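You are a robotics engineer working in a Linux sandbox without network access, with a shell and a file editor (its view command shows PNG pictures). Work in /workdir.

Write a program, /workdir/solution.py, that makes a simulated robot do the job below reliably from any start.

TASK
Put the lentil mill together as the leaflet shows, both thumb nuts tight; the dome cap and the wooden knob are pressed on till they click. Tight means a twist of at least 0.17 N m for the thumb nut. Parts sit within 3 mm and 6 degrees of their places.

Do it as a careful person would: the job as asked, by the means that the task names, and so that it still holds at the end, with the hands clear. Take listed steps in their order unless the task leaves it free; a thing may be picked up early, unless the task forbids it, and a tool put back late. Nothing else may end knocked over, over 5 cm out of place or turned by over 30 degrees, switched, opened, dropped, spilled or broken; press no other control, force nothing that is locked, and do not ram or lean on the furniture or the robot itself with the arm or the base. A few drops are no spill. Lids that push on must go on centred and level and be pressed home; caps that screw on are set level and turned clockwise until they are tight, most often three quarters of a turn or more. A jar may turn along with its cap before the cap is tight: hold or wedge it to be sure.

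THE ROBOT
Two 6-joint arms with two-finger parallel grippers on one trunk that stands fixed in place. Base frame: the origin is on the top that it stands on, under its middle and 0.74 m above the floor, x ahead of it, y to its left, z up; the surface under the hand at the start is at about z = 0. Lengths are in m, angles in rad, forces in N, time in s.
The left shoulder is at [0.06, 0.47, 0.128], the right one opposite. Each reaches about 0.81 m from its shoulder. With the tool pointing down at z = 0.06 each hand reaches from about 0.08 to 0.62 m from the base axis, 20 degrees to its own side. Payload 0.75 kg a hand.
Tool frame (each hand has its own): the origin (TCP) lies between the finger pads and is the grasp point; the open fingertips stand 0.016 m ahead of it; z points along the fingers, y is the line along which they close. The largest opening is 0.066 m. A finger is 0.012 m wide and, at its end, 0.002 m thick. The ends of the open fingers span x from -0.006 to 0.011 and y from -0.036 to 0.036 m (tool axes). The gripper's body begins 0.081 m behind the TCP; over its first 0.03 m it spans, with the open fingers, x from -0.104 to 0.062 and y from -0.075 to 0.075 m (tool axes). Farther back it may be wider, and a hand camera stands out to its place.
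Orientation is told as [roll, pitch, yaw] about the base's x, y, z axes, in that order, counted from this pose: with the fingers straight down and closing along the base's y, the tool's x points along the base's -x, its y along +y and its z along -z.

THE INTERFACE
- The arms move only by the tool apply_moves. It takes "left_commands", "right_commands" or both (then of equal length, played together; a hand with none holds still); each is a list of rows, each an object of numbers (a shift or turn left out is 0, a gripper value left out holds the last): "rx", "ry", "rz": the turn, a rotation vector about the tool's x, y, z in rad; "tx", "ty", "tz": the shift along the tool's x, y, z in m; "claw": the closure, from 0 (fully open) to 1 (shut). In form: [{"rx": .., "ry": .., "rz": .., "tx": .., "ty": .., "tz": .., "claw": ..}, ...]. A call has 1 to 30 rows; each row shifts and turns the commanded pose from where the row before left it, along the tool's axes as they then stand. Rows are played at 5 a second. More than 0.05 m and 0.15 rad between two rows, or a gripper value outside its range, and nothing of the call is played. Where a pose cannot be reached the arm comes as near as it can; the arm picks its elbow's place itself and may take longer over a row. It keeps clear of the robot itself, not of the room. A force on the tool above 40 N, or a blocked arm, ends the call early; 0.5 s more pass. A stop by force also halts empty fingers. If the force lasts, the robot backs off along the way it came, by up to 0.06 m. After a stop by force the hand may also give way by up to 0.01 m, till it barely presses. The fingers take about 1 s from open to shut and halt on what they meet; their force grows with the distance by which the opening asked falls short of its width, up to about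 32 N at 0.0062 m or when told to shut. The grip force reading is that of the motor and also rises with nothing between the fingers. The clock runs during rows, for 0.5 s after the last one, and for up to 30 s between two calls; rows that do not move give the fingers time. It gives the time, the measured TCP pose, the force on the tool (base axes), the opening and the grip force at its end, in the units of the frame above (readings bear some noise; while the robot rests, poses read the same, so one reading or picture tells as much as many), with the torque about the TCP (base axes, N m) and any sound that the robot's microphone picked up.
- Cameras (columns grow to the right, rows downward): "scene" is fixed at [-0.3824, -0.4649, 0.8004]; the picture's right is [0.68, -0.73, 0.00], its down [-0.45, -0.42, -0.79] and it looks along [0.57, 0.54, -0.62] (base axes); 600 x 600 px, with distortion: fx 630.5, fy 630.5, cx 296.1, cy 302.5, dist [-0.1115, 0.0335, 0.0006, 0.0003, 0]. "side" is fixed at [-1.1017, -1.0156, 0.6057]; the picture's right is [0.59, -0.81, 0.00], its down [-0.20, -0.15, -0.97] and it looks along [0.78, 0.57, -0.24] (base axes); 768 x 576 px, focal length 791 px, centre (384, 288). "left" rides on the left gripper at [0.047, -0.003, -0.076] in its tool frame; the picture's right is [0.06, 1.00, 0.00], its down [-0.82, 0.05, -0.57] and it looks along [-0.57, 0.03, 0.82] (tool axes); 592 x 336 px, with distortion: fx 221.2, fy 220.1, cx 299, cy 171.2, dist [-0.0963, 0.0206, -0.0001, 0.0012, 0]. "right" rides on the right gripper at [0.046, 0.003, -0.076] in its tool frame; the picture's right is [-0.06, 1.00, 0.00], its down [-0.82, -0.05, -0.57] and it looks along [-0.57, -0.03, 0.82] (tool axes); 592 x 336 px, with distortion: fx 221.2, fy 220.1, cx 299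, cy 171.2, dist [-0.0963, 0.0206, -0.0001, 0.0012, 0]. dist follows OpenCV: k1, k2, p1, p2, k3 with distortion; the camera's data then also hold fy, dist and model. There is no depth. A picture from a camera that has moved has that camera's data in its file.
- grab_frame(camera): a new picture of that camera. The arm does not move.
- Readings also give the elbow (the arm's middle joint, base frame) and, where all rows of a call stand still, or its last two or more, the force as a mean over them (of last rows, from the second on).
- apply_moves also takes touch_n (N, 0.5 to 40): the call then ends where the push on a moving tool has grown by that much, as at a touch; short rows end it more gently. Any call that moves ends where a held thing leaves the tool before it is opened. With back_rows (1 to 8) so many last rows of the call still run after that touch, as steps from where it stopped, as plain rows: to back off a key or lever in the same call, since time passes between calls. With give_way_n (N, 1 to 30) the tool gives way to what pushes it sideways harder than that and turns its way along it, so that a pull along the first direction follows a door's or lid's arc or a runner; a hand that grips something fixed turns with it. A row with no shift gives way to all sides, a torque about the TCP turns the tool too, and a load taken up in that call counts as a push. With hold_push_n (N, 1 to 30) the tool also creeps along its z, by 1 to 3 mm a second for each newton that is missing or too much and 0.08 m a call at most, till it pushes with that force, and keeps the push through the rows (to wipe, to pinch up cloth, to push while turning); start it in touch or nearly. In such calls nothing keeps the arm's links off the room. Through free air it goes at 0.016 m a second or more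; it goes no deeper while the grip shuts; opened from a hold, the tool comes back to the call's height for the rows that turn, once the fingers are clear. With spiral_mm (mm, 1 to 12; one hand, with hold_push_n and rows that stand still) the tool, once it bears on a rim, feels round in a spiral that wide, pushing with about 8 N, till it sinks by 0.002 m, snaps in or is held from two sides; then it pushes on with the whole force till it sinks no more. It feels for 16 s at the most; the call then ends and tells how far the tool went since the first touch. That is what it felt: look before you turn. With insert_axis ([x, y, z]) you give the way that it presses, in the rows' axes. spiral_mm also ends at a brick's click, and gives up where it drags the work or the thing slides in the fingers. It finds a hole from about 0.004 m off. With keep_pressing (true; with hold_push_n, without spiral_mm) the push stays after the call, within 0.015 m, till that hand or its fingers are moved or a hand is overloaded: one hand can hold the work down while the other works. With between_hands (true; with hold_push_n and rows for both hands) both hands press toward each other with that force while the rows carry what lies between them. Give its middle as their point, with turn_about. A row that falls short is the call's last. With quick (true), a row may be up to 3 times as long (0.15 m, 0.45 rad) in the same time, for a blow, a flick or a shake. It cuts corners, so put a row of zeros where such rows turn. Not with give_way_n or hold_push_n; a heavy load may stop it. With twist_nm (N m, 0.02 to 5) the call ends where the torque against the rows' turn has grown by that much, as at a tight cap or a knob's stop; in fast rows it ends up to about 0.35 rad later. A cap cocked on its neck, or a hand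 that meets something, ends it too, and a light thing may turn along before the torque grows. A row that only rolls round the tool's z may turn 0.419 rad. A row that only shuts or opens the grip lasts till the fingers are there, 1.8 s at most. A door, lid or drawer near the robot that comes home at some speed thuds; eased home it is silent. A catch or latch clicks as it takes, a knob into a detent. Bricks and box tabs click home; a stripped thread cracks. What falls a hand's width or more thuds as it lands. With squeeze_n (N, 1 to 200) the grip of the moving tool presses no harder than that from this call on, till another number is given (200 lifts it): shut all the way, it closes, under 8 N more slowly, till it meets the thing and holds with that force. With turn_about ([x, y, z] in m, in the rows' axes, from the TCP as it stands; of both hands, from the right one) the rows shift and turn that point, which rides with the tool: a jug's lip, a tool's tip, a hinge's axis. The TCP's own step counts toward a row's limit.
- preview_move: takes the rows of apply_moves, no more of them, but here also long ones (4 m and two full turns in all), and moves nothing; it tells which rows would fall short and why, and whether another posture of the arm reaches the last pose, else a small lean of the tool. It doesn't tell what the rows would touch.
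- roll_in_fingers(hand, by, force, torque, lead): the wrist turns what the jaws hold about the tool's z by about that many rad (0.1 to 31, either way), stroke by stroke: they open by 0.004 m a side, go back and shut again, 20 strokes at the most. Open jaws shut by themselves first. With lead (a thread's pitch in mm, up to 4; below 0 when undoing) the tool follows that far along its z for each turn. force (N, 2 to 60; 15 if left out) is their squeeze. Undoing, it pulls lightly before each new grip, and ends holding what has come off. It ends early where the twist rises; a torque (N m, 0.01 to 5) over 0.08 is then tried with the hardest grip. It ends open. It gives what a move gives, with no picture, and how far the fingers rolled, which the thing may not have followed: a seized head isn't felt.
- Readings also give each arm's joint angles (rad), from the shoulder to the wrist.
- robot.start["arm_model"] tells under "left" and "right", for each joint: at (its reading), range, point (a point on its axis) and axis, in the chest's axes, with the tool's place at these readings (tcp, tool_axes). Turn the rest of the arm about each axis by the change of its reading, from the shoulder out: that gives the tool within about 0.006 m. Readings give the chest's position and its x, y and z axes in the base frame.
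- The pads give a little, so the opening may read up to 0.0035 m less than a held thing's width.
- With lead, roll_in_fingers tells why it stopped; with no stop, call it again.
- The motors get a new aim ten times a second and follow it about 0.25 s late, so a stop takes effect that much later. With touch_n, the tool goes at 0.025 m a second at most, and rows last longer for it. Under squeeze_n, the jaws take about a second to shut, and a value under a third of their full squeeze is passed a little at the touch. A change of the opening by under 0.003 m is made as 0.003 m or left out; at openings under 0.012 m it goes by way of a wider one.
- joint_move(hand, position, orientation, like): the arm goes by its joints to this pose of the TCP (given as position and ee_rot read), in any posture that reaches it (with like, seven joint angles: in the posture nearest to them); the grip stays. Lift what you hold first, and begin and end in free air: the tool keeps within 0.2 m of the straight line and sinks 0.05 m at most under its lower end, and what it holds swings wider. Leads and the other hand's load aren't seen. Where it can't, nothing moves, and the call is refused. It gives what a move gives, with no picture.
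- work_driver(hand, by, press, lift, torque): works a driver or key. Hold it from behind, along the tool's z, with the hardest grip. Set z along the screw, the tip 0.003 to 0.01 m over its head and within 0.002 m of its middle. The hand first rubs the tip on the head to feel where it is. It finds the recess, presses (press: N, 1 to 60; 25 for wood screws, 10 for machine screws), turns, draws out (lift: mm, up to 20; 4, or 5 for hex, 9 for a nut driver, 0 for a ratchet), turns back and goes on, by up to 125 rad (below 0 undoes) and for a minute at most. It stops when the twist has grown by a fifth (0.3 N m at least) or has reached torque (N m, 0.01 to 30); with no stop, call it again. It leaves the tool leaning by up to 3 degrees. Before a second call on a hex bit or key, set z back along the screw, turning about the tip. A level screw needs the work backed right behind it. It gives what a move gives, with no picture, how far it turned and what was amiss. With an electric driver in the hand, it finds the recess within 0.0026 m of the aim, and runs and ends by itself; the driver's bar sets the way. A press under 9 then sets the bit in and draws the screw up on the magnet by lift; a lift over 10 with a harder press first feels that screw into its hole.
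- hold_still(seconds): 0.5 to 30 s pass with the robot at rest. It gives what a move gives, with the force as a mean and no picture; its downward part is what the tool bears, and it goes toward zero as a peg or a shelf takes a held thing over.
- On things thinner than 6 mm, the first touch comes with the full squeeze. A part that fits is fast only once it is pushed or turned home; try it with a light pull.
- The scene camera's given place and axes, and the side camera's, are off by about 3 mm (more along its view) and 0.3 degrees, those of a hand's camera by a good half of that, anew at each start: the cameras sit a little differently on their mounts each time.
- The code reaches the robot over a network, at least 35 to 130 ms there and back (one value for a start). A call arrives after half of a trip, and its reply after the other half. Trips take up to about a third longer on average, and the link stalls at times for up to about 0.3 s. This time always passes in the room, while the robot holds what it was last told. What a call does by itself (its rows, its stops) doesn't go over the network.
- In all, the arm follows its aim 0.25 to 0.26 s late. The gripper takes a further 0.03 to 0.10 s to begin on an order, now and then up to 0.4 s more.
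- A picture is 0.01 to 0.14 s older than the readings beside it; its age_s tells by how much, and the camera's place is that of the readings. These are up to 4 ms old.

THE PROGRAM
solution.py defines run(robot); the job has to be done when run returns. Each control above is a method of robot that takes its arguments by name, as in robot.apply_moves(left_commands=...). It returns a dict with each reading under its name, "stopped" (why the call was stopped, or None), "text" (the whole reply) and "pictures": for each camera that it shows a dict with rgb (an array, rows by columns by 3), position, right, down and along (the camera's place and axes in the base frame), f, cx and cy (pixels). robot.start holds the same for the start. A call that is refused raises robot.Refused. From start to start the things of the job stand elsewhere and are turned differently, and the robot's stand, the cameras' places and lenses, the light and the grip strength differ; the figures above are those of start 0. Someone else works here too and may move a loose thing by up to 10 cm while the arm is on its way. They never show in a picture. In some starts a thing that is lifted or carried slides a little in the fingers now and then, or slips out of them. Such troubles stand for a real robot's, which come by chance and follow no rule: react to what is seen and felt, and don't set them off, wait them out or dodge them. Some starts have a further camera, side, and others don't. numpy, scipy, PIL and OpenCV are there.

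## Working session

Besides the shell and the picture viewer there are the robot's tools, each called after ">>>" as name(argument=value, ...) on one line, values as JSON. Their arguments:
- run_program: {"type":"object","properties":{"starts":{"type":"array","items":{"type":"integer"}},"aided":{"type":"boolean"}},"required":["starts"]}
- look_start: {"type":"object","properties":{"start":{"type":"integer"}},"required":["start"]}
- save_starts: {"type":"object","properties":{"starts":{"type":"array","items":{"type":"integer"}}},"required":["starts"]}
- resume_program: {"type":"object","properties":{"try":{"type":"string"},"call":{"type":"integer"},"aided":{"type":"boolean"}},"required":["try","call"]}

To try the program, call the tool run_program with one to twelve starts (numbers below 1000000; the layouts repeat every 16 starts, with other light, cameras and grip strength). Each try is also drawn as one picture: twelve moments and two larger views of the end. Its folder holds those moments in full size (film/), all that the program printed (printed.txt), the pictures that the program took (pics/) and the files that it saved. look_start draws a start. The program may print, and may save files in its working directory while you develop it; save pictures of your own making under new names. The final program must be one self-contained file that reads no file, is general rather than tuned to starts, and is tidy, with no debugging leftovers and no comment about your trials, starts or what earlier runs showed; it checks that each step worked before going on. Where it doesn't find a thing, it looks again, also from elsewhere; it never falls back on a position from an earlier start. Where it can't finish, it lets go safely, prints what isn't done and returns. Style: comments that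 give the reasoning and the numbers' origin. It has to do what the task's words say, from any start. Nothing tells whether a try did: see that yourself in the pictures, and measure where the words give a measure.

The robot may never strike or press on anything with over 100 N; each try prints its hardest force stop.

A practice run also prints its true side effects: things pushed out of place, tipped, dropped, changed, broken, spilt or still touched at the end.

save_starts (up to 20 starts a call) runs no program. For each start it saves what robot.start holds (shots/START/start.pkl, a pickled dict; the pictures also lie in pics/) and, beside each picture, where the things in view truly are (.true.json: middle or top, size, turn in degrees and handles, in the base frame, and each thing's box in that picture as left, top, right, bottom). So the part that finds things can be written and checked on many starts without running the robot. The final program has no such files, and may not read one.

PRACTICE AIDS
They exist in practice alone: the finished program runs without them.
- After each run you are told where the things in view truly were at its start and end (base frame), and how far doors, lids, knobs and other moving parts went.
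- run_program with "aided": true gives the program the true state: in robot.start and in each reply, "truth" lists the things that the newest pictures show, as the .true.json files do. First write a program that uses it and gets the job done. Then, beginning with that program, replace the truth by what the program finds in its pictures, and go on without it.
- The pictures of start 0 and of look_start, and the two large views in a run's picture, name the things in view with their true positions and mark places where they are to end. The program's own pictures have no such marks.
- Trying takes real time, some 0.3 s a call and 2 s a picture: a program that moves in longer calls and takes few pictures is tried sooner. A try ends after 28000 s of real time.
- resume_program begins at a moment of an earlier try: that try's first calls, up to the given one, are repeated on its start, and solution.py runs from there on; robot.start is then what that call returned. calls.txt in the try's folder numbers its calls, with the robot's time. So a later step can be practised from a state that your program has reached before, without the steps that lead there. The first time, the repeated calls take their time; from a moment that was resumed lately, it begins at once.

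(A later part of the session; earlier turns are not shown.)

```bash
cd /workdir && cat src/h_find.py
```

```text
# ----------------------------------------------------------------------------
# Finding the mill, the leaflet and the parts
# ----------------------------------------------------------------------------

# Views of the mill (yaw, pitch, distance, roll) that bend each joint of an arm in different ways.
MILL_VIEWS = {'left': ((-0.8, 0, 0.24), (0.4, 0, 0.2), (-0.4, -0.5, 0.24), (-1.0, -0.3, 0.24), (-2.2, -0.1, 0.2),
                       (-2.9, 0, 0.18), (-1.4, 0, 0.2, 0.3), (-0.3, 0, 0.2, -0.3), (-1.0, 0.2, 0.18), (-0.6, 0, 0.17)),
              'right': ((1.1, -0.5, 0.27), (1.9, -0.5, 0.27, -0.3), (0.3, -0.4, 0.27, 0.4), (1.1, -0.7, 0.3),
                        (2.6, 0, 0.26, -0.5), (1.2, -0.25, 0.27), (0, -0.5, 0.35))}
SEARCH_SHOTS = 30      # some 12 cover the whole table
SURVEY_HEIGHT = 0.15   # the fingertips then pass 20 mm over the spindle, the tallest part


class Survey(Bench):

    def screens(self, shot, *sought):
        """What may hide the things sought (parts, or MILL) in a shot, with poses in the camera's frame."""
        things = [(part.kind.model, part.place) for part in self.those('perched', 'fitted') if part not in sought]
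        things += [(arm.held.kind.model, arm.pose @ arm.grip) for arm in self.arms if arm.held not in (None, *sought)]
        things += [] if MILL in sought else [(MILL, self.rig.mill)]
        return [(model, inverse(shot.pose) @ place) for model, place in things]

    def room_shots(self):
        """Pictures of the whole table: from the fixed cameras, then from each hand."""
        for camera in ('scene', 'side'):
            if camera in self.robot.start['pictures']:
                yield Shot(self.robot.grab_frame(camera=camera)['pictures'][camera])
        for arm in self.arms:
            inward = -np.sign(arm.chain.shoulder[1])
            arm.anchor(arm.need(frame((0.3, -0.2 * inward, 0.3), hand_axes(0.9 * inward))))
            yield arm.look()
            arm.anchor(arm.home)

    def find_furniture(self):
        """The mill and the leaflet: both stand ahead of the robot and face it, more or less."""
        mill = leaflet = None
        for shot in self.room_shots():
            keep(shot, 'room')  # DEV
            flat = belief(shot, (1, 1, 0.001), (0.001, 0.001, 0.2))
            if mill is None:
                guesses = [frame(at, yaw=yaw) for at in lattice((0.25, 0.45), (-0.1, 0.3), 0, 0.05)
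                           for yaw in (-0.15, 0, 0.15)]
                sight = seek(shot, MILL, guesses, flat, 22, (), 8, WIDE)
                log('room mill', sight and (sight.score, sight.count, sight.place[:3, 3] * 1e3))  # DEV
                mill = upright(sight.place, 0.0) if sight and sight.score > 0.45 and sight.count > 200 else None
            if leaflet is None:
                guesses = [frame(at, yaw=yaw) for at in lattice((0.42, 0.62), (-0.15, 0.35), 0, 0.05)
                           for yaw in np.linspace(-0.25, 0.25, 11)]
                sight = seek(shot, LEAFLET, guesses, flat, 22, (), 10, WIDE)
                log('room leaflet', sight and (sight.score, sight.count, sight.place[:3, 3] * 1e3))  # DEV
                leaflet = upright(sight.place, 0.0) if sight and sight.score > 0.5 and sight.count > 100 else None
            if mill is not None and leaflet is not None:
                break
        if mill is None:
            raise Trouble('the mill is not to be seen')
        self.rig.mill_guess, self.leaflet = mill, leaflet

    def sight_mill(self, shot, reach=15):
        if sum(side == shot.side for side, *_ in self.rig.sights) < 2:
            # An arm's first sights may be off by 6 degrees and 30 mm: try other rolls and distances, too.
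            pose = inverse(shot.pose) @ self.rig.mill
            guesses = [shot.pose @ nudge(pose, np.r_[pose[:3, 3] * farther, 0, 0, roll])
                       for roll in np.linspace(-0.12, 0.12, 5) for farther in (-0.05, 0, 0.05)]
            reach = 45
        else:
            guesses = [self.rig.mill]
        sight = seek(shot, MILL, guesses, belief(shot, 0.02, 0.06), reach, self.screens(shot, MILL), 4, WIDE)
        log_sight('mill', None, sight, shot, sight and gap(sight.place, self.rig.mill) * 1e3)  # DEV
        if sight and sight.score > 0.45 and sight.count > 200:
            self.rig.learn(sight)
            self.rig.place(shot)

    def look_from(self, arm, tool):
        """A shot with the hand at tool, or None if the way there is barred: there are other places to look from."""
        try:
            self.make_way(arm)
            self.travel(arm, tool, FULL_OPENING)
        except (Trouble, self.robot.Refused) as trouble:
            log('   no look', str(trouble))  # DEV
            print('A view is left out: %s' % trouble)
            return None
        return arm.look()

    def view(self, arm, target, yaw, pitch, distance, roll=0.0, on_table=False):
        """Looks at target from distance or a little farther, with the hand so turned; None if it can't get there."""
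        R, mount = hand_axes(yaw, pitch, roll), self.rig.mounts[arm.side]
        for farther in (0, 0.025, 0.05):
            # The line of sight passes between the fingertips.
            tool = frame(target - R @ (unit((-0.27, 0, 0.96)) * (distance + farther) + mount[:3, 3]), R)
            high = tool[2, 3] > self.unseen_height() + 0.03
            hidden = on_table and not self.sharpness(arm.blank, tool @ mount, target[None] * (1, 1, 0.5))[0]
            if high and not hidden and self.strain(arm, tool, FULL_OPENING, self.clutter(), 0.0) < 2.5:
                return self.look_from(arm, tool)
        return None

    def calibrate(self, arm):
        shots = []
        for view in MILL_VIEWS[arm.side]:
            shot = self.view(arm, self.rig.mill[:3, 3] + DECK * MM * UP, *view)
            if shot is not None:
                self.sight_mill(shot)
                shots.append(shot)
        if sum(side == arm.side for side, *_ in self.rig.sights) < 3:
            raise Trouble('the %s hand does not make out the mill' % arm.side)
        return shots

    def refine_leaflet(self, shots):
        """From afar the leaflet's distance is unsure by 20 mm; the hands' shots show it from close by."""
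        sights = [seek(shot, LEAFLET, [self.leaflet], belief(shot, (0.02, 0.01, 0.001), (0.002, 0.002, 0.03)), 16,
                       self.screens(shot), 1, WIDE) for shot in shots]
        steps = [gap(sight.place, self.leaflet) for sight in sights
                 if sight and sight.score > 0.55 and sight.count > 50]
        log('leaflet', len(steps), np.array(steps).reshape(-1, 6)[:, 0] * 1e3)  # DEV
        if len(steps) > 2:
            self.leaflet = upright(nudge(self.leaflet, np.median(steps, axis=0)), 0.0)

    def off_leaflet(self, points):
        """Which of points lie before or beside the leaflet, whose edges and drawings would pass for parts."""
        if self.leaflet is None:
            return np.ones(len(points), bool)
        x, y, _ = apply(inverse(self.leaflet), points).T
        return (x < -0.008) | (np.abs(y) > LEAFLET_SIZE[1] * MM + 0.005)

    def table(self):
        """Cells of the table where a part may lie."""
        cells = lattice((0.02, 0.58), self.rig.mill[1, 3] + np.array([-0.38, 0.46]), 0.01, 0.02)
        fixed = [apply(self.rig.mill, MILL_CLOUD), POST[POST[:, 2] < 0.05]]
        keep = cKDTree(np.vstack(fixed)[:, :2]).query(cells[:, :2])[0] > 0.012
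        for arm in self.arms:
            keep &= np.hypot(*(cells - arm.chain.shoulder).T[:2]) > 0.12
        return cells[keep & self.off_leaflet(cells)]

    def sharpness(self, shot, camera, points):
        """Pixels per mm with which the camera of shot shows points of the table from the pose camera."""
        seen = apply(inverse(camera), points)
        distance = np.linalg.norm(seen, axis=1)
        back = inverse(self.rig.mill)
        clear = ~MILL_BOX.hides(apply(back, points), apply(back, camera[:3, 3]))
        pixels = shot.project(seen)
        for margin in ((12, 12), (-12, 12), (0, -12)):
            clear &= shot.shows(pixels + margin)
        return shot.focal[0] * MM / distance * np.sqrt((camera[2, 3] - points[:, 2]) / distance) * clear

    def outlooks(self, cells):
        """The poses from which a hand can look down on the table, and how sharply each shows each cell."""
        poses = []
        for arm in self.arms:
            for at in lattice((0.08, 0.5), (-0.36, 0.6), SURVEY_HEIGHT, 0.06):
                for yaw in np.arange(8) * np.pi / 4:
                    tool = frame(at, hand_axes(yaw))
                    q = arm.rough(tool)
                    if q is not None and abs(q[5]) < 2.6:
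                        poses.append((arm, tool, q, self.sharpness(arm.blank, tool @ self.rig.mount(arm.side), cells)))
        return poses

    def tour(self, weights_of, shots=()):
        """Yields shots of the table, each from where it shows most of what has not been seen well.

        weights_of tells for cells how likely the things sought lie there.
        """
        cells = self.table()
        weights, poses, last = weights_of(cells), self.outlooks(cells), self.left

        def worth(sharpness):
            """The chance that a part is made out: none at 0.5 px per mm, most often at 0.9."""
            return np.interp(sharpness, (0.5, 0.9), (0, 0.85))

        for shot in shots:
            weights = weights * (1 - worth(self.sharpness(shot, shot.pose, cells)))
        while poses:
            clutter = self.clutter()
            gains = [weights @ worth(sharp) / (1 + 0.1 * np.abs(q - arm.q).max() + 0.4 * (arm is not last))
                     for arm, _, q, sharp in poses]
            for index in np.argsort(gains)[::-1]:
                arm, tool, q, sharp = poses[index]
                if self.strain(arm, tool, FULL_OPENING, clutter, 0.0) < 0.5:
                    break
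            else:
                return
            del poses[index]
            shot = self.look_from(arm, tool)
            if shot is not None:
                weights, last = weights * (1 - worth(sharp)), arm
                log('   tour', arm.side, tool[:2, 3] * 1e3, gains[index], weights.sum())  # DEV
                yield shot


def rings(z, *radii):
    shape = Lathe([(radius, z) for radius in radii], pitch=1)
    return shape.points, shape.tangents


def level_edges(kind, z, middle):
    """The edges of a part at height z, about the point middle on its x axis."""
    points, tangents = kind.model.edges(9 * UP)
    level = (np.abs(points[:, 2] - z * MM) < 0.2 * MM) & (np.hypot(*tangents.T[:2]) > 0.9)
    return points[level] - (middle * MM, 0, 0), tangents[level]


def half_turn(count):
    return np.arange(count) * np.pi / count


def standing(yaws=(0.0,), middle=0.0, height=0.0):
    return [frame(height * MM * UP, yaw=yaw) @ frame((-middle * MM, 0, 0)) for yaw in yaws]


# The outline by which a part shows from above, the yaws at which to try it, and the poses that it may stand for.
Sign = namedtuple('Sign', 'kind outline yaws poses')
SIGNS = [Sign(DRAWER, level_edges(DRAWER, 32, 44), half_turn(36), standing(ALONG, 44)),
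         Sign(CRANK, level_edges(CRANK, 11.5, 32), half_turn(36), standing(ALONG, 32)),
         Sign(SPINDLE, rings(BLOCK_TOP, 27), [0], standing(half_turn(4) / 2, height=BLOCK_TOP)),
         Sign(CONE, rings(20, 10.2, 5.6), [0], standing(half_turn(6) / 2)),
         Sign(RING, rings(19.9, 23.9, 18.9), [0], standing(half_turn(12))),
         Sign(HOPPER, rings(36, 36.1, 33.9, 9.6, 5.4), [0], standing(half_turn(36))),
         Sign(NUT, rings(15, 11.7, 3.1), [0], standing()),
         Sign(COLLAR, rings(9.8, 10.55, 5.15), [0], standing()),
         Sign(CAP, rings(7, 8.5), [0], standing()),
         Sign(KNOB, rings(21, 13.4), [0], standing())]
LARGE = (DRAWER, SPINDLE, RING, HOPPER, CRANK)   # their details may pass for the small round parts


def shown_edges(kind, rest, eye):
    """The edge points and tangents that show from eye, of a part that lies at rest."""
    eye = apply(inverse(rest), eye)
    points, tangents = kind.model.edges(eye)
    keep = tangents.any(1) & ~kind.model.hides(points, eye)
    return apply(rest, points[keep]), tangents[keep] @ rest[:3, :3].T


def fallen_sign(kind, rest):
    """The sign of a part that lies at rest: all that shows of it from straight above."""
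    points, tangents = shown_edges(kind, rest, 9 * UP)
    level = np.hypot(*tangents.T[:2]) > 0.5
    outline = points[level], unit(tangents[level] * (1, 1, 0))
    if abs(rest[2, 2]) > 0.99:
        return Sign(kind, outline, [0], [frame(yaw=yaw) @ rest for yaw in half_turn(12 if kind.fold else 1)])
    return Sign(kind, outline, 2 * half_turn(72 if kind in (SPINDLE, CRANK) else 18),
                [frame(yaw=yaw) @ rest for yaw in (0, np.pi)])


FALLEN_SIGNS = [fallen_sign(sign.kind, rest) for sign in SIGNS for rest in sign.kind.rests[1:]]
# Dropped straight, the spindle stays standing on its journal.
FALLEN_SIGNS.append(Sign(SPINDLE, [edges[::2] for edges in shown_edges(SPINDLE, SPINDLE.rests[0], (-0.12, 0, 0.226))],
                         None, standing(half_turn(4) / 2, height=12)))


def in_block(kind, place):
    return kind is SPINDLE and stands(place) and kind.foot(place) > 0.0025


def footprint(cloud):
    """Points that fill what a part covers of the table."""
    middle = cloud[:, :2].mean(0)
    return np.vstack([middle + share * (cloud[:, :2] - middle) for share in (1, 0.8, 0.6, 0.4, 0.2)])


def shows_hole(shot, pose):
    """Whether the middle of the cap's underside is darker than the face around it; on the dome it is brighter."""
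    middle, face = (shot.sample(shot.project(apply(pose, rings(0, r)[0]))[None]).mean() for r in (1.2, 5.8))
    return middle < 0.9 * face


class Lead:
    """A place where a part of some kind may lie. Each shot that shows it votes: a weight, a score, a count of edges."""

    def __init__(self, kind, place, sign=None, spot=None, peak=0.0):
        self.kind, self.place, self.sign, self.spot, self.peak = kind, place, sign, spot, peak
        self.votes = {}

    @property
    def middle(self):
        return apply(self.place, self.kind.cloud.mean(0))

    @property
    def weight(self):
        return sum(weight for weight, _, _ in self.votes.values())

    @property
    def score(self):
        return sum(weight * score for weight, score, _ in self.votes.values()) / (self.weight + 1e-9)

    @property
    def evidence(self):
        """A wrong rest may score as well as the right one, but it accounts for fewer edges."""
        return sum(weight * (score - 0.2) * count for weight, score, count in self.votes.values())

    def looks(self, targets):
        """How many of targets, as those of the close looks, lie at this place."""
        return sum(np.linalg.norm(target - self.middle) < 0.025 for target in targets)

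    def outdone(self, leads):
        return self.sign and any(other.kind is self.kind and np.linalg.norm(other.middle - self.middle) < 0.015
                                 and other.evidence > self.evidence for other in leads)


class Finder(Survey):

    def put(self, part, place):
        part.place, part.state = place, 'loose'
        part.tumbled |= not stands(place)
        if in_block(part.kind, place):
            self.block = place

    def sight_on_table(self, shot, kind, guesses, spread, reach):
        """Fits a part that lies on the table, within reach px of one of guesses."""
        model = SPINDLE_IN_BLOCK if in_block(kind, guesses[0]) else kind.model
        # How a fallen part lies is known only roughly, and the height of its origin changes with that.
        tilt, height = (0.004, 0.0012) if abs(guesses[0][2, 2]) > 0.99 else (0.04, 0.0015)
        info, others = belief(shot, (spread, spread, height), (tilt, tilt, 0.2)), self.screens(shot)
        sight = seek(shot.by_tint() if kind is CAP else shot, model, guesses, info, reach, others, min(4, len(guesses)))
        if sight and sight.score > 0.2 and kind is SPINDLE and not stands(sight.place):
            # Its squares may lie any way up.
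            rolled = [sight.place @ frame(yaw=t) for t in half_turn(6) / 2]
            sight = seek(shot, model, rolled, info, 1, others, 3) or sight
        if sight and kind is CAP and guesses[0][2, 2] < -0.9 and not shows_hole(shot, sight.pose):
            sight.score /= 2
        return sight

    def blockers(self):
        """Clouds of the things that hide the table."""
        clouds = [apply(self.rig.mill, MILL_CLOUD), POST] + [part.cloud for part in self.those('perched', 'fitted')]
        foot = lattice((-0.1, 0.1), (-0.1, 0.1), (0, 0.07), 0.2)
        clouds += [arm.chain.shoulder * (1, 1, 0) + foot for arm in self.arms]
        if self.leaflet is not None:
            clouds.append(apply(self.leaflet, np.vstack([LEAFLET_CLOUD, LEAFLET_CLOUD * (1, 1, 0)])))
        return clouds

    def collect(self, shot, leads, kinds, fallen, known):
        """Adds a lead for each outline of one of kinds that stands out in a shot; those in fallen may lie anyhow."""
        y = self.rig.mill[1, 3]
        area = (0.0, y - 0.43), (0.64, y + WALL_Y)
        views = [TopView(picture, area, self.blockers()) for picture in (shot, shot.by_tint())]
        # Wood grain scores up to 0.3 on a long outline, and 0.44 on a small ring.
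        tries = [(sign, views[sign.kind is CAP], 0.32 if sign.kind in (DRAWER, CRANK) else 0.42) for sign in SIGNS
                 if sign.kind in kinds]
        for kind in fallen:
            # A fallen part's outline changes with the line of sight: it only stands out with the known parts blanked.
            view = TopView(shot.by_tint() if kind is CAP else shot, area, self.blockers() + known)
            tries += [(sign, view, 0.2) for sign in FALLEN_SIGNS if sign.kind is kind]
        for sign, view, least in tries:
            leans = sign.yaws is None
            peaks = view.leaning_peaks(*sign.outline, 4) if leans else view.peaks(*sign.outline, sign.yaws, 3)
            for peak, *spot, yaw in peaks:
                spot = np.r_[spot, 0]
                rivals = [lead.peak for lead in leads if lead.sign is sign and np.linalg.norm(lead.spot - spot) < 0.006]
                if peak > max([least] + rivals):
                    guesses = [frame(spot, yaw=yaw) @ pose for pose in sign.poses]
                    sight = self.sight_on_table(shot, sign.kind, guesses, 0.004, 4)
                    fair = sight and sight.score > 0.3
                    if fair and self.off_leaflet(apply(sight.place, sign.kind.cloud)).mean() > 0.8:
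                        leads.append(Lead(sign.kind, sign.kind.grounded(sight.place, guesses[0]), sign, spot, peak))

    def rivals(self, shot, lead):
        """Leads for each way in which a small part may lie where lead has it: its outlines are much alike."""
        kind = lead.kind
        for rest in kind.rests if kind not in (DRAWER, SPINDLE, HOPPER, CRANK) else ():
            yaws = 2 * half_turn(18) if abs(rest[2, 2]) < 0.99 else half_turn(12 if kind.fold else 1)
            guesses = [frame(lead.middle * (1, 1, 0), yaw=yaw) @ rest for yaw in yaws]
            sight = self.sight_on_table(shot, kind, guesses, 0.006, 10)
            if sight and sight.score > 0.3:
                yield Lead(kind, kind.grounded(sight.place, rest), True, lead.spot)

    def rate(self, lead, shots):
        """Lets the shots vote, each by its sharpness there and by the share of the part that it shows.

        The sharpest comes first, as it tells the place best: far from the mill the two arms disagree by up to 8 mm.
        """
        fresh = {shot: self.sharpness(shot, shot.pose, lead.middle[None] * (1, 1, 0.5))[0]
                 for shot in shots if shot not in lead.votes}
        for shot, sharp in sorted(fresh.items(), key=lambda pair: -pair[1]):
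            sight = sharp > 0.55 and self.sight_on_table(shot, lead.kind, [lead.place], 0.004, 3 + 2 * int(sharp))
            lead.votes[shot] = ((sharp - 0.5) * sight.share, sight.score, sight.count) if sight else (0.0, 0.0, 0)
            if sight and sight.score > 0.4 and lead.votes[shot] == max(lead.votes.values()):
                lead.place = lead.kind.grounded(sight.place, lead.place)

    def choose(self, leads, parts, targets, lenience):
        """Gives each of parts the best lead of its kind that lies clear of better ones; returns those leads.

        A fallen part's lead may score less by lenience.
        """
        chosen, taken = [], [apply(self.rig.mill, lattice((-0.06, 0.06), (-0.096, 0.096), 0, 0.002))[:, :2],
                             footprint(POST[POST[:, 2] < 0.03])]
        if self.block is not None and self.part(SPINDLE) not in parts:
            taken.append(footprint(apply(self.block, BLOCK_CLOUD)))
        for part in parts:
            part.state = 'missing'

        def merit(lead):
            """Its score, less what earlier tries to take the part from there tell against it."""
            misses = sum(lead.looks(part.misses) for part in parts if part.kind is lead.kind)
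            return lead.score - 0.05 * misses + lenience * (not stands(lead.place))

        leads = [lead for lead in leads if merit(lead) > (0.4 if lead.kind in LARGE or lead.looks(targets) else 0.33)
                 and (lead.weight > (0.15 if lead.score > 0.65 else 0.3) or lead.looks(targets) < 2)]
        for lead in sorted(leads, key=lambda lead: -merit(lead) - 0.3 * (lead.kind in LARGE)):
            part = next((part for part in parts if part.kind is lead.kind and part.state == 'missing'), None)
            cloud = apply(lead.place, lead.kind.cloud)
            overlap = np.mean(cKDTree(np.vstack(taken)).query(footprint(cloud))[0] < 0.002)
            if part and overlap < 0.2 and not lead.outdone(leads):
                self.put(part, lead.place)
                chosen.append(lead)
                taken.append(footprint(apply(self.block, BLOCK_CLOUD) if in_block(lead.kind, lead.place) else cloud))
        return chosen

    def close_look(self, target, earlier):
        """A shot of target from near, by whichever hand can get there, or None; each time from another side."""
        for pitch in (-0.4, 0.0):
            for arm in sorted(self.arms, key=lambda arm: np.linalg.norm(arm.chain.shoulder - target)):
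                x, y, _ = target - arm.chain.shoulder
                for yaw in np.arctan2(y, x) + 1.9 * earlier + np.array([0, 0.5, -0.5, 1.1, -1.1, 2.4, -2.4]):
                    shot = self.view(arm, target, yaw, pitch, 0.15, on_table=True)
                    if shot is not None:
                        return shot
        return None

    def search(self, shots):
        """Finds the missing parts, most likely near where they last were; also notes others that have moved."""
        parts, shots, targets = self.those('missing', 'loose'), list(shots), []
        kinds, known = {part.kind for part in parts}, [part.cloud for part in self.those('loose')]
        fallen = {part.kind for part in self.those('missing') if part.tumbled}
        lasts = [part.place[:2, 3] for part in self.those('missing') if part.place is not None]
        leads = [Lead(part.kind, part.place) for part in self.those('loose')]
        for lead in leads:
            lead.votes[None] = (0.4, 0.7, 0)   # as from one good shot
        for shot in shots:
            self.collect(shot, leads, kinds, fallen, known)

        def weights_of(cells):
            nearness = [np.exp(-(np.linalg.norm(cells[:, :2] - last, axis=1) / 0.09) ** 2) for last in lasts]
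            return sum(nearness, np.full(len(cells), 0.01))

        def doubtful(lead):
            needed = 2 if lead.weight < 0.3 or lead.sign and lead.kind in fallen else lead.score < 0.5
            return lead.looks(targets) < needed

        tour = self.tour(weights_of, tuple(shots))
        for number in range(SEARCH_SHOTS):
            for lead in leads:
                self.rate(lead, shots)
            # Fallen parts score 0.3 to 0.55, and chance up to 0.35: the longer nothing better shows, the less will do.
            chosen = self.choose(leads, parts, targets, min(0.08, 0.005 * number))
            doubts = [lead for lead in chosen if doubtful(lead)]
            log('   search', len(shots), [p.kind.name for p in self.those('missing')], [(d.kind.name, int(d.score * 100), int(d.weight * 100), int(d.place[2, 2] * 100)) for d in doubts])  # DEV
            if len(chosen) < len(parts):
                shot = next(tour, None)
            elif doubts:
                shot = self.close_look(doubts[0].middle, doubts[0].looks(targets))
                targets.append(doubts[0].middle)
                if shot is not None and doubts[0].kind in fallen:
                    leads += list(self.rivals(shot, doubts[0]))
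            else:
                log_found(chosen, shots)  # DEV
                return
            if shot is not None:
                keep(shot, 'tour')  # DEV
                shots.append(shot)
                self.collect(shot, leads, kinds, fallen, known)
        for part in self.those('missing'):
            part.lose()
        if self.those('missing'):
            raise NotFound('the %s is not to be found' % self.those('missing')[0].kind.name)
```

```bash
cd /workdir && cat src/k_steps.py src/b_models.py
```

```text
# ----------------------------------------------------------------------------
# The job, step by step, and what to do after a mishap
# ----------------------------------------------------------------------------

ROUNDS = 24   # moves and mishaps allowed for one step


class Job(Fitting):

    first_shots = ()   # those of the calibration, which also serve the first search

    def shift(self, part, plan):
        log('  shift', part.kind.name, plan.arm.side, plan.hold.point * 1e3, plan.hold.width, plan.hold.jaws, plan.strain, plan.place[:2, 3] * 1e3)  # DEV
        if self.take(part, plan):
            self.set_down(plan.arm, plan.place)

    def in_lane(self, part):
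        if part.kind is DRAWER or self.part(DRAWER).state == 'fitted':
            return False
        return cKDTree(self.lane()[:, :2]).query(part.cloud[:, :2])[0].min() < 0.006

    def hemmed_in(self, part):
        """Whether the parts still to be fitted before it would leave no good way to take a loose part."""
        coming = [apply(self.rig.mill @ other.seat, other.kind.cloud) for other in self.parts[:self.parts.index(part)]]
        up = part.place[2, :3]
        grips = [grip for grip in grips_for(part.kind, part.kind.holds[:1], up, up) if grip.strain < 0.7]

        def within_reach(planner):
            return any(planner.on_table(arm, part.place, grip) < 1.5 for grip in grips for arm in self.arms)

        return not within_reach(Planner(self, part, coming)) and within_reach(Planner(self, part))

    def free(self, part):
        """Shifts a neighbour of a part that the fingers can't get at."""
        gaps = {other: cKDTree(part.cloud[:, :2]).query(other.cloud[:, :2])[0].min()
                for other in self.those('loose') if other is not part}
        for other in sorted(gaps, key=gaps.get):
            plan = Planner(self, other).shift(part) if gaps[other] < 0.04 else NO_PLAN
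            if plan is not NO_PLAN:
                return self.shift(other, plan)
        part.lose()   # it may not lie as it seemed to
        raise Trouble('no grip suits the %s' % part.kind.name)

    def fetch(self, part):
        """One move toward having a loose part in the left hand: it may first be shifted, and so may others."""
        for other in self.those('loose'):
            if other is not part and (self.in_lane(other) or self.hemmed_in(other)):
                plan = Planner(self, other).shift()
                if plan is not NO_PLAN:
                    return self.shift(other, plan)
                if self.in_lane(other):
                    return self.free(other)
        planner = Planner(self, part)
        plan = planner.to_seat(part.place)
        # The spindle is safest in its block: on the table it has only its journal to stand on.
        reluctance = 4.0 if part.kind is SPINDLE else 0.5
        if plan.strain > reluctance + 0.7:
            detour = planner.shift()
            if detour.strain + reluctance < plan.strain:
                return self.shift(part, detour)
        if plan is NO_PLAN:
            return self.free(part)
        log('  plan', part.kind.name, plan.strain, [np.degrees(Rotation.from_matrix((p @ plan.grip)[:3, :3] @ HAND_DOWN).as_euler('xyz'))[1:] for p in (part.place, plan.place)])  # DEV
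        if self.take(part, plan):
            part.seat, part.on_stud = inverse(self.rig.mill) @ plan.place, False
            self.left.heard = self.right.heard = ''

    def seat_part(self, place):
        """Takes the held part from its first close fit to its place."""
        way = {NUT: self.screw_on, CAP: self.press_on, KNOB: self.set_knob}.get(self.left.held.kind, self.slide_down)
        way(self.left, place)

    def sight_perched(self, shot, part):
        """Fits a part that is on its spindle or stud, at whatever height and heading it rests there."""
        kind, place = part.kind, self.rig.mill @ part.seat
        levels = np.array((0, 3, 6) + WAYS_IN[kind][1]) * MM
        turns = wrap(np.arange(0, 2 * np.pi / kind.fold, 0.1), 2 * np.pi / kind.fold) if kind.fold else (0,)
        # Below its last close fit it can only be headed the right way, unless the spindle has turned with it.
        guesses = [lifted(place, level) @ frame(yaw=t) for level in levels
                   for t in (turns if level >= levels[-1] or kind in (CONE, CRANK) else (0,))]
        return seek(shot, kind.model, guesses, belief(shot, (0.0008, 0.0008, 0.003), (0.02, 0.02, 0.1)), 2,
                    self.screens(shot, part), 6)

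    def take_up_again(self, part):
        """Looks at a part that was left on the mill, and goes on with it if it is not home."""
        arm, kind, place = self.left, part.kind, self.rig.mill @ part.seat
        planner = Planner(self, part)
        strain, hold, grip = min((Grip(grip.strain + planner.on_mill(arm, place, grip), grip.hold, grip.tool)
                                  for grip in grips_for(kind, [kind.hold.snug])), key=lambda grip: grip.strain)
        if strain == np.inf:
            raise Trouble('no grip suits the %s where it is' % kind.name)
        self.make_way(arm)
        self.travel(arm, lifted(place @ grip, WAYS_IN[kind][0] * MM + 0.015), hold.jaws)
        shot = arm.look()
        sight = self.sight_perched(shot, part)
        log_sight('loose', part, sight, shot, sight and gap(sight.place, place) * 1e3)  # DEV
        if not sight or sight.score < 0.42:
            part.lose()
            raise Trouble('the %s is not on the mill' % kind.name)
        part.place = place
        part.place = part.alike(sight.place)
        off = gap(part.place, place)
        if kind not in (NUT, CAP) and off[2] < HOME_GAP and np.hypot(*off[3:5]) < JAMMED:
            part.state, part.place = 'fitted', place @ frame(yaw=off[5] * (kind is CRANK))
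            return
        arm.glide(lifted(upright(part.place) @ grip, 0.02))
        self.grasp(arm, part, upright(part.place), hold, grip)
        self.sight_held(arm.look(), arm)
        if np.hypot(*gap(arm.pose @ arm.grip, place)[3:5]) > JAMMED and not part.on_stud:
            raise Trouble('the %s is askew' % kind.name)
        if not part.on_stud:
            arm.dip(0.004)
        self.seat_part(place)

    def still_fit(self, arm):
        """Whether the hand could bring the part to its seat as it holds it now."""
        part, grip = arm.held, Grip(0, arm.hold, inverse(arm.grip))
        return (arm is self.left and stands(part.place) and -grip.tool[2, 2] > 0.9
                and Planner(self, part).on_mill(arm, self.rig.mill @ part.seat, grip) < 3)

    def take_stock(self, keep=None):
        """After a mishap: notes what has left the fingers, and gets the hands into free air, holding at most keep."""
        self.spindle_turn = None
        for arm in self.arms:
            part = arm.held
            if part:
                arm.relax()
                arm.fingers(0.0)
                place = self.rig.mill @ part.seat
                if arm.opening > 0.001:
                    self.sight_held(arm.look(), arm)
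                else:
                    arm.held, part.place = None, arm.pose @ arm.grip
                    part.lose()
                    log('   DROPPED', part.kind.name, part.place[:3, 3] * 1e3)  # DEV
                    if np.hypot(*gap(part.place, place)[:2]) < (0.08 if part.kind is DRAWER else 0.01):
                        part.place = part.place if part.kind is DRAWER else place
                        part.state, self.crank_seen = 'perched', False
            self.rise_clear(arm)
            if arm.held and not (arm.held is keep and self.still_fit(arm)):
                self.put_aside(arm)   # on the table it stands level again, and can be taken afresh

    def advance(self, part):
        """Does the next thing that the step with this part calls for."""
        if part.state == 'held' and part.kind is DRAWER:
            self.slide_in(self.left)
        elif part.state == 'held':
            self.seat_part(self.lower(self.left))
        elif self.those('missing'):
            shots, self.first_shots = self.first_shots, ()
            self.search(shots)
        elif part.kind is KNOB and not self.crank_seen:
            self.survey_crank()
        elif part.kind is KNOB and abs(self.swing()) > CRANK_PLAY:
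            self.turn_crank()
        elif part.kind is CRANK and part.state == 'loose' and self.spindle_turn is None:
            self.survey_spindle()
        elif part.state == 'loose':
            self.fetch(part)
        else:
            {DRAWER: self.push_drawer, KNOB: self.pinch_knob}.get(part.kind, self.take_up_again)(part)

    def prepare(self):
        for arm in self.arms:
            arm.anchor(arm.home)
        self.find_furniture()
        self.first_shots = self.calibrate(self.right) + self.calibrate(self.left)
        for shot in self.first_shots:
            self.rig.place(shot)
        self.refine_leaflet(self.first_shots)
        log_rig(self)  # DEV

    def assemble(self):
        rounds, troubled = dict.fromkeys(self.parts, 0), False
        while len(self.those('fitted')) < len(self.parts):
            part = next(part for part in self.parts if part.state != 'fitted')
            rounds[part] += 1
            if rounds[part] > ROUNDS:
                raise Trouble('too many mishaps with the %s' % part.kind.name)
            log_round(self, part, rounds[part], troubled)  # DEV
            try:
                if troubled:
                    # On the table the spindle has only its journal to stand on: mostly it stays in the hand.
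                    self.take_stock(part if part.kind is SPINDLE and rounds[part] % 6 else None)
                troubled = False
                self.advance(part)
            except (Trouble, self.robot.Refused) as trouble:
                log('TROUBLE', str(trouble)[:200], [f'{f.name}:{f.lineno}' for f in traceback.extract_tb(trouble.__traceback__)][1:])  # DEV
                print('Mishap with the %s: %s' % (part.kind.name, str(trouble).partition(';')[0]))
                rounds[part] += ROUNDS // 3 * isinstance(trouble, NotFound)
                troubled = True
            if 'pop' in self.left.heard + self.right.heard and self.part(CAP).state == 'fitted':
                # The cap has been prised off its catch.
                self.part(CAP).state, self.left.heard, self.right.heard = 'perched', '', ''

    def withdraw(self):
        """Leaves the hands empty and clear of everything, as far as that can be done safely."""
        for action in (self.take_stock, lambda: self.make_way(self.left), lambda: self.make_way(self.right)):
            try:
                action()
            except (Trouble, self.robot.Refused) as trouble:
                print('On withdrawing: %s' % trouble)


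def run(robot):
    robot = Counted(robot)  # DEV
    job = Job(robot)
    try:
        job.prepare()
        job.assemble()
    except (Trouble, robot.Refused) as trouble:
        print('Giving up: %s' % trouble)
    finally:
        job.withdraw()
    undone = [part.kind.name for part in job.parts if part.state != 'fitted']
    print('Not fitted: ' + ', '.join(undone) if undone else 'The mill is put together.')


# ----------------------------------------------------------------------------
# The mill and its parts, in mm as measured in close pictures. Each frame has z
# up from the thing's foot. The mill's x runs from the drawer's side to the
# back, its y along the two studs.
# ----------------------------------------------------------------------------

PLINTH = 8.0           # also the floor of the drawer's opening
DECK = 66.0            # top of the wooden body
FRONT = -52.0
STUD_Y = 70.0
POST_TOP = DECK + 20   # the hopper's ears lie here
STUD_TOP = DECK + 34.8
BEARING = DECK - 10    # the spindle's shoulder stands here
BLOCK_TOP = 17.0       # and here in its wooden block
CRANK_LENGTH = 64.0


def mill_model():
    shapes = [
        Block((FRONT, -85, PLINTH), (-FRONT, 85, DECK), skip=('-z',), bore=20),
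        Block((-61.5, -97.3, 0), (61.5, 97.3, PLINTH), skip=('+z',), pitch=6),
        Lathe([(41.9, DECK), (17.8, DECK), (17.8, DECK - 20)], rims=[0, 1], pitch=2.5),
        Lathe([(33, DECK), (33, DECK + 8), (26, DECK + 8), (26, DECK)], rims=[1, 2], slot=5, pitch=2.5),
        Lathe([(9, BEARING), (5.3, BEARING)]),
        Wire([(FRONT - 0.3, y, DECK + z) for y, z in ((22.2, -16.4), (22.2, -3.9), (-22.2, -3.9), (-22.2, -16.4))],
             pitch=2.5),
        Wire([(FRONT, y, z) for y, z in ((31, PLINTH), (31, 41.8), (-31, 41.8), (-31, PLINTH))], False, 2.5)]
    for side in (-1, 1):
        shapes.append(Lathe([(10.8, DECK), (8.8, DECK + 4), (8.9, POST_TOP + 0.2), (3, POST_TOP + 0.2), (3, STUD_TOP),
                             (0, STUD_TOP)], rims=[0, 2, 4], place=frame((0, side * STUD_Y * MM, 0))))
        shapes += [Wire([(end * 32.6, side * 5, DECK + 8), (end * 25.6, side * 5, DECK + 8)], False)
                   for end in (-1, 1)]
    return Model(*shapes)


def drawer_model():
    """Origin behind the front plate, whose rounded top seems 1.7 mm lower than it is; x runs toward the back."""
    return Model(
        Block((0, -28, 0), (88.4, -24, 32), skip=('+y', '-x', '+x')),
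        Block((0, 24, 0), (88.4, 28, 32), skip=('-y', '-x', '+x')),
        Block((84.2, -28, 0), (88.4, 28, 32), skip=('-x',)),
        *[Wire([(4, -24, z), (84.2, -24, z), (84.2, 24, z), (4, 24, z)], pitch=3) for z in (4, 32)],
        Block((-6, -32.5, 0), (-0.2, 32.5, 35.3)),
        Lathe([(4.5, 6), (4.5, 11.3), (8.4, 15.3), (8.4, 20.5), (4.2, 22.6), (0, 22.6)], rims=[2],
              place=frame((0, 0, 18.8 * MM), turn((0, -np.pi / 2, 0)))))


def spindle_model():
    """Origin under its shoulder."""
    return Model(
        Lathe([(0, -12), (5, -12), (5, 0), (8, 0), (8, 10), (0, 10)], rims=[1, 3, 4], pitch=1),
        Block((-5, -5, 10), (5, 5, 25.9), 1),
        Lathe([(5, 25.9), (5, 76.3), (0, 76.3)], rims=[1]),
        Block((-3.5, -3.5, 76.3), (3.5, 3.5, 86.7), 1),
        Lathe([(2.3, 88.2), (2.3, 95.5), (1.8, 96), (0, 96)], rims=[0, 2], pitch=0.8))


def hopper_model():
    """The ears lie along x, the hub's two spokes along y."""
    ears = (-STUD_Y, STUD_Y)
    return Model(
        Lathe([(22.5, 3.5), (22.2, 12), (36.1, 36), (33.9, 36), (19.5, 12), (18.9, 3.5), (18.9, 0)],
              rims=[0, 2, 3, 5], pitch=2),
        Plate((*ears, 8.9), [(-STUD_Y, 12.1), (0, 27), (STUD_Y, 12.1)], 0, 3.5, 2, bore=19.4),
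        Lathe([(9.6, 26.2), (9.6, 36), (5.4, 36), (5.4, 26.2)], rims=[0, 1, 2]),
        *[Lathe([(3.35, 3.5), (3.35, 0)], rims=[0], place=frame((x * MM, 0, 0))) for x in ears],
        *[Block((-2.5, y, 31), (2.5, y + 20.4, 34.5), 2, skip=('-y', '+y')) for y in (-30, 9.6)])


def ring_model():
    """The lugs lie along x."""
    return Model(Lathe([(23.9, 0), (23.9, 19.9), (18.9, 19.9), (15.7, 0), (23.9, 0)], rims=range(4)),
                 Block((23.9, -4, 0), (31, 4, 6.8), 1.2, skip=('-x',)),
                 Block((-31, -4, 0), (-23.9, 4, 6.8), 1.2, skip=('+x',)))


def crank_model():
    """Origin in the square hole; x runs toward the pin."""
    return Model(Plate((0, CRANK_LENGTH, 5.5), [(0, 10.5), (CRANK_LENGTH, 8.9)], 6, 11.5),
                 Lathe([(0, 0), (10.5, 0), (10.5, 11.4)], rims=[1]),
                 Wire(square(3.72, 0), pitch=1), Wire(square(3.72, 11.5), pitch=1),
                 Lathe([(3.4, 0), (3.4, 11.5), (3.4, 24), (2.3, 25), (0, 25)], rims=[0, 1, 3], pitch=1,
                       place=frame((CRANK_LENGTH * MM, 0, 0))))


def dome(height):
    return Lathe([(3, 0), (8.6, 0), (8.5, 8.6), (8, 10.4), (6.8, 12.8), (3.8, 14.5), (0, 15)], rims=[0, 1], pitch=0.7,
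                 place=frame(height * MM * UP))


def knob_body(x, z):
    return Lathe([(4.3, 0), (8.2, 0), (10.2, 6.4), (13.1, 14.7), (13.4, 21.6), (12, 23.7), (8, 29.2), (0, 29.2)],
                 rims=[0, 1, 6], pitch=1, place=frame((x * MM, 0, z * MM)))


MILL = mill_model()
MILL_BOX = Block((-58, -92, 0), (58, 92, DECK + 8))
LEAFLET_SIZE = (154, 211, 261)   # a board that leans back; its upper corner from the middle of its lower edge
LEAFLET = Model(Wire(np.array(LEAFLET_SIZE) * [(0, -1, 0), (0, 1, 0), (1, 1, 1), (1, -1, 1)], pitch=6))
BLOCK = Model(Lathe([(27, -BLOCK_TOP), (27, 0), (0, 0)], rims=[0, 1], pitch=2))


# Leans of the hand about its closing axis, in the order tried: upright is best, leaning reaches farther.
LEANS = (0.0, -0.1, 0.1, -0.2, 0.2, -0.35, 0.35, -0.5, 0.5, -0.65, -0.8)


class Hold:
    """A way to hold a part: the pads close on point, across width, with the fingertips no lower than floor.

    spins lists the hand's headings in the part's frame, where only some will do; across is the strain
    of a heading along the part's y. The point lies ahead of the wrist's axis, along the tool's x, by as
    much as the middle of the pads does.
    """

    def __init__(self, point, width, floor, spins=np.arange(24) * np.pi / 12, leans=LEANS, ahead=2.0, across=0.0):
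        self.point, self.spins, self.leans, self.across = np.array(point) * MM, spins, leans, across
        self.width, self.floor, self.ahead = width * MM, floor * MM, ahead * MM
        self.jaws = min(FULL_OPENING, self.width + 0.018)   # the opening with which the hand comes down
        self.snug = copy(self)   # the same, for where there is little room
        self.snug.jaws, self.snug.snug = min(FULL_OPENING, self.width + 0.01), self.snug

    def fits(self, opening):
        """Whether shut fingers that read opening have the part between them; the pads give by up to 3.5 mm."""
        return max(0.001, self.width - 0.005) < opening < self.width + 0.003


class Kind:
    """A sort of part. The first of its holds is for fitting it; the others will do for moving it about.

    fold is the order of its symmetry about z (0: round). After a fall it may also come to rest
    tilted about its y by one of tilts, or about its x by one of rolls (degrees).
    """

    def __init__(self, name, model, fold, *holds, tilts=(), rolls=()):
        self.name, self.model, self.fold = name, model, fold
        self.holds, self.hold = holds, holds[0]
        self.cloud = model.cloud()
        self.rests = [self.resting(turn(np.radians(t)))
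                      for t in [(0, 0, 0)] + [(0, t, 0) for t in tilts] + [(t, 0, 0) for t in rolls]]

    def resting(self, R):
        """The pose with axes R in which it lies on the table, in the middle of its footprint."""
        cloud = self.cloud @ R.T
        return frame(-cloud.min(0) - np.ptp(cloud, axis=0) * (0.5, 0.5, 0), R)

    def foot(self, place):
        return apply(place, self.cloud)[:, 2].min()

    def top(self, place):
        return apply(place, self.cloud)[:, 2].max()

    def grounded(self, place, like):
        """place, put back on what the part rests on at like."""
        place = upright(place) if stands(like) else place
        return lifted(place, self.foot(like) - self.foot(place))

    def turns(self, step=np.pi / 12):
        """The turns about z that leave it looking the same."""
        return np.arange(0, 2 * np.pi - 1e-6, 2 * np.pi / self.fold if self.fold else step)


ALONG, ACROSS = (0, np.pi), (np.pi / 2, -np.pi / 2)
# Only with the hand headed like the drawer does its camera show the mill's opening. Leaning
# forward, the fingers would meet the mill; leaning far back, the drawer's front plate.
DRAWER = Kind('flour drawer', drawer_model(), 1, Hold((19, 0, 20), 56.2, 10, (0,), (0, -0.1, -0.2)),
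              *[Hold((x, 0, 20), 56.2, 10, ALONG) for x in (42, 72)], Hold((85.1, 0, 25), 4.2, 16, ACROSS),
              *[Hold((42, y, 25), 4.2, 16, ALONG) for y in (-26, 26)])
DRAWER_KNOB = Hold((-19, 0, 18.5), 16.8, 0)
# All that shows of the drawer once it is in, as seen from over its knob: edges that are rounded seem to lie lower.
DRAWER_FRONT = Model(Block((-6.3, -32.7, 0.5), (0, 32.7, 35.4), 1.2),
                     Lathe([(4.5, 6.3), (4.5, 15.1), (8.4, 15.1), (8.4, 20.3), (2.5, 23.5), (0, 23.5)], rims=[2, 4],
                           pitch=1.2, place=frame((0, 0, 18.3 * MM), turn((0, -np.pi / 2, 0)))))
SPINDLE = Kind('spindle', spindle_model(), 4, Hold((0, 0, 58), 10, 40), tilts=[92.5])
CONE = Kind('cone burr', Model(Lathe([(0, 0), (14, 0), (14, 10), (10.2, 20), (0, 20)], rims=[1, 3]),
                               Wire(square(5.2, 0), pitch=1), Wire(square(5.2, 20), pitch=1)),
            4, Hold((0, 0, 8), 28.3, 2.5), tilts=[90, 111, 180])
# On the ring the fingertips stay clear of its seat's rim. Its lugs have 1 mm of play, best judged from along them.
RING = Kind('ring burr', ring_model(), 2, Hold((0, 0, 15), 47.8, 11.5, across=0.4), rolls=[90, 180])
HOPPER = Kind('hopper', hopper_model(), 2, Hold((0, 0, 30), 19.2, 24, ACROSS), Hold((0, 0, 30), 19.2, 24))
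# A nut is turned about the wrist's axis: the hand is upright, and the nut on that axis or nearly.
NUT = Kind('thumb nut', Model(Lathe([(3.6, 0), (6.8, 0), (6.8, 5), (11.7, 5), (11.7, 15), (3.1, 15), (3.6, 0)],
                                    rims=range(6), pitch=1)),
           0, Hold((0, 0, 15), 23.7, 7, leans=(0,), ahead=1.0), Hold((0, 0, 13), 23.7, 5), tilts=[45, 90, 180])
NUT_ON_STUD = Hold((0, 0, 15), 23.7, 8, ahead=0.0)
COLLAR = Kind('spacer collar', Model(Lathe([(10.55, 0), (10.55, 9.8), (5.15, 9.8), (5.15, 0), (10.55, 0)],
                                           rims=[0, 1, 2], pitch=1)), 0, Hold((0, 0, 7), 21, 2), tilts=[90])
CRANK = Kind('mill crank', crank_model(), 1, Hold((25, 0, 8), 11, 2.5, ALONG), Hold((45, 0, 8), 11, 2.5, ALONG),
             Hold((0, 0, 8), 21, 2.5), Hold((CRANK_LENGTH, 0, 20), 6.8, 13.5), tilts=[190], rolls=[90, -90])
CAP = Kind('dome cap', Model(dome(0)), 0, Hold((0, 0, 6), 17, 2), tilts=[90, 180])
KNOB = Kind('wooden knob', Model(knob_body(0, 0)), 0, Hold((0, 0, 18), 26.6, 11), tilts=[71, 88, 127, 180])
KNOB_HEIGHT = 0.0292
RING_BODY, RING_LUGS = Model(RING.model.shapes[0]), Model(*RING.model.shapes[1:])
SPINDLE_IN_BLOCK = Model(*SPINDLE.model.shapes, *BLOCK.shapes)
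# What tells the heading of the spindle in the mill: its upper square, and the square hole in the cone's top.
SPINDLE_TOP = Model(*SPINDLE.model.shapes[2:], Wire(square(5.2, DECK - BEARING + 20), pitch=0.7))
CAPPED_CRANK = Model(*CRANK.model.shapes, dome(11.7))
KNOBBED_CRANK = Model(*CAPPED_CRANK.shapes, knob_body(CRANK_LENGTH, 13))
CRANK_SAG = frame(R=turn((0, 0.05, 0)))   # the play on its square lets the crank hang by 3 degrees
PIN_TOP = np.array([CRANK_LENGTH, 0, 25]) * MM


def seat(x, y, z, yaw=0.0):
    return frame(np.array([x, y, z]) * MM, yaw=yaw)


# The leaflet's steps, with each part's place in the mill's frame. The crank points at the right-hand stud.
STEPS = [(DRAWER, seat(FRONT, 0, PLINTH)),
         (SPINDLE, seat(0, 0, BEARING)),
         (CONE, seat(0, 0, DECK)),
         (RING, seat(0, 0, DECK)),
         (HOPPER, seat(0, 0, POST_TOP, np.pi / 2)),
         (NUT, seat(0, STUD_Y, POST_TOP + 3.5)),
         (NUT, seat(0, -STUD_Y, POST_TOP + 3.5)),
         (COLLAR, seat(0, 0, POST_TOP + 36)),
         (CRANK, seat(0, 0, BEARING + 76.7, -np.pi / 2)),
         (CAP, seat(0, 0, BEARING + 88)),
         (KNOB, seat(0, -CRANK_LENGTH - 1.2, BEARING + 85.2, -np.pi / 2))]

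# For each part: how high over its seat it must arrive to clear what it goes onto, and the heights
# over its seat at which it meets a close fit (mm).
WAYS_IN = {SPINDLE: (32, (12,)),
           CONE: (86, (78, 66.3, 16)),
           RING: (86, (8,)),
           HOPPER: (66, (31.8, 20.1, 14.8)),
           NUT: (11.3, (11.3,)),
           COLLAR: (30, (22, 10.3)),
           CRANK: (19.7, (11.7,)),
           CAP: (8, (8,)),
           KNOB: (13.3, (13.3,))}
```

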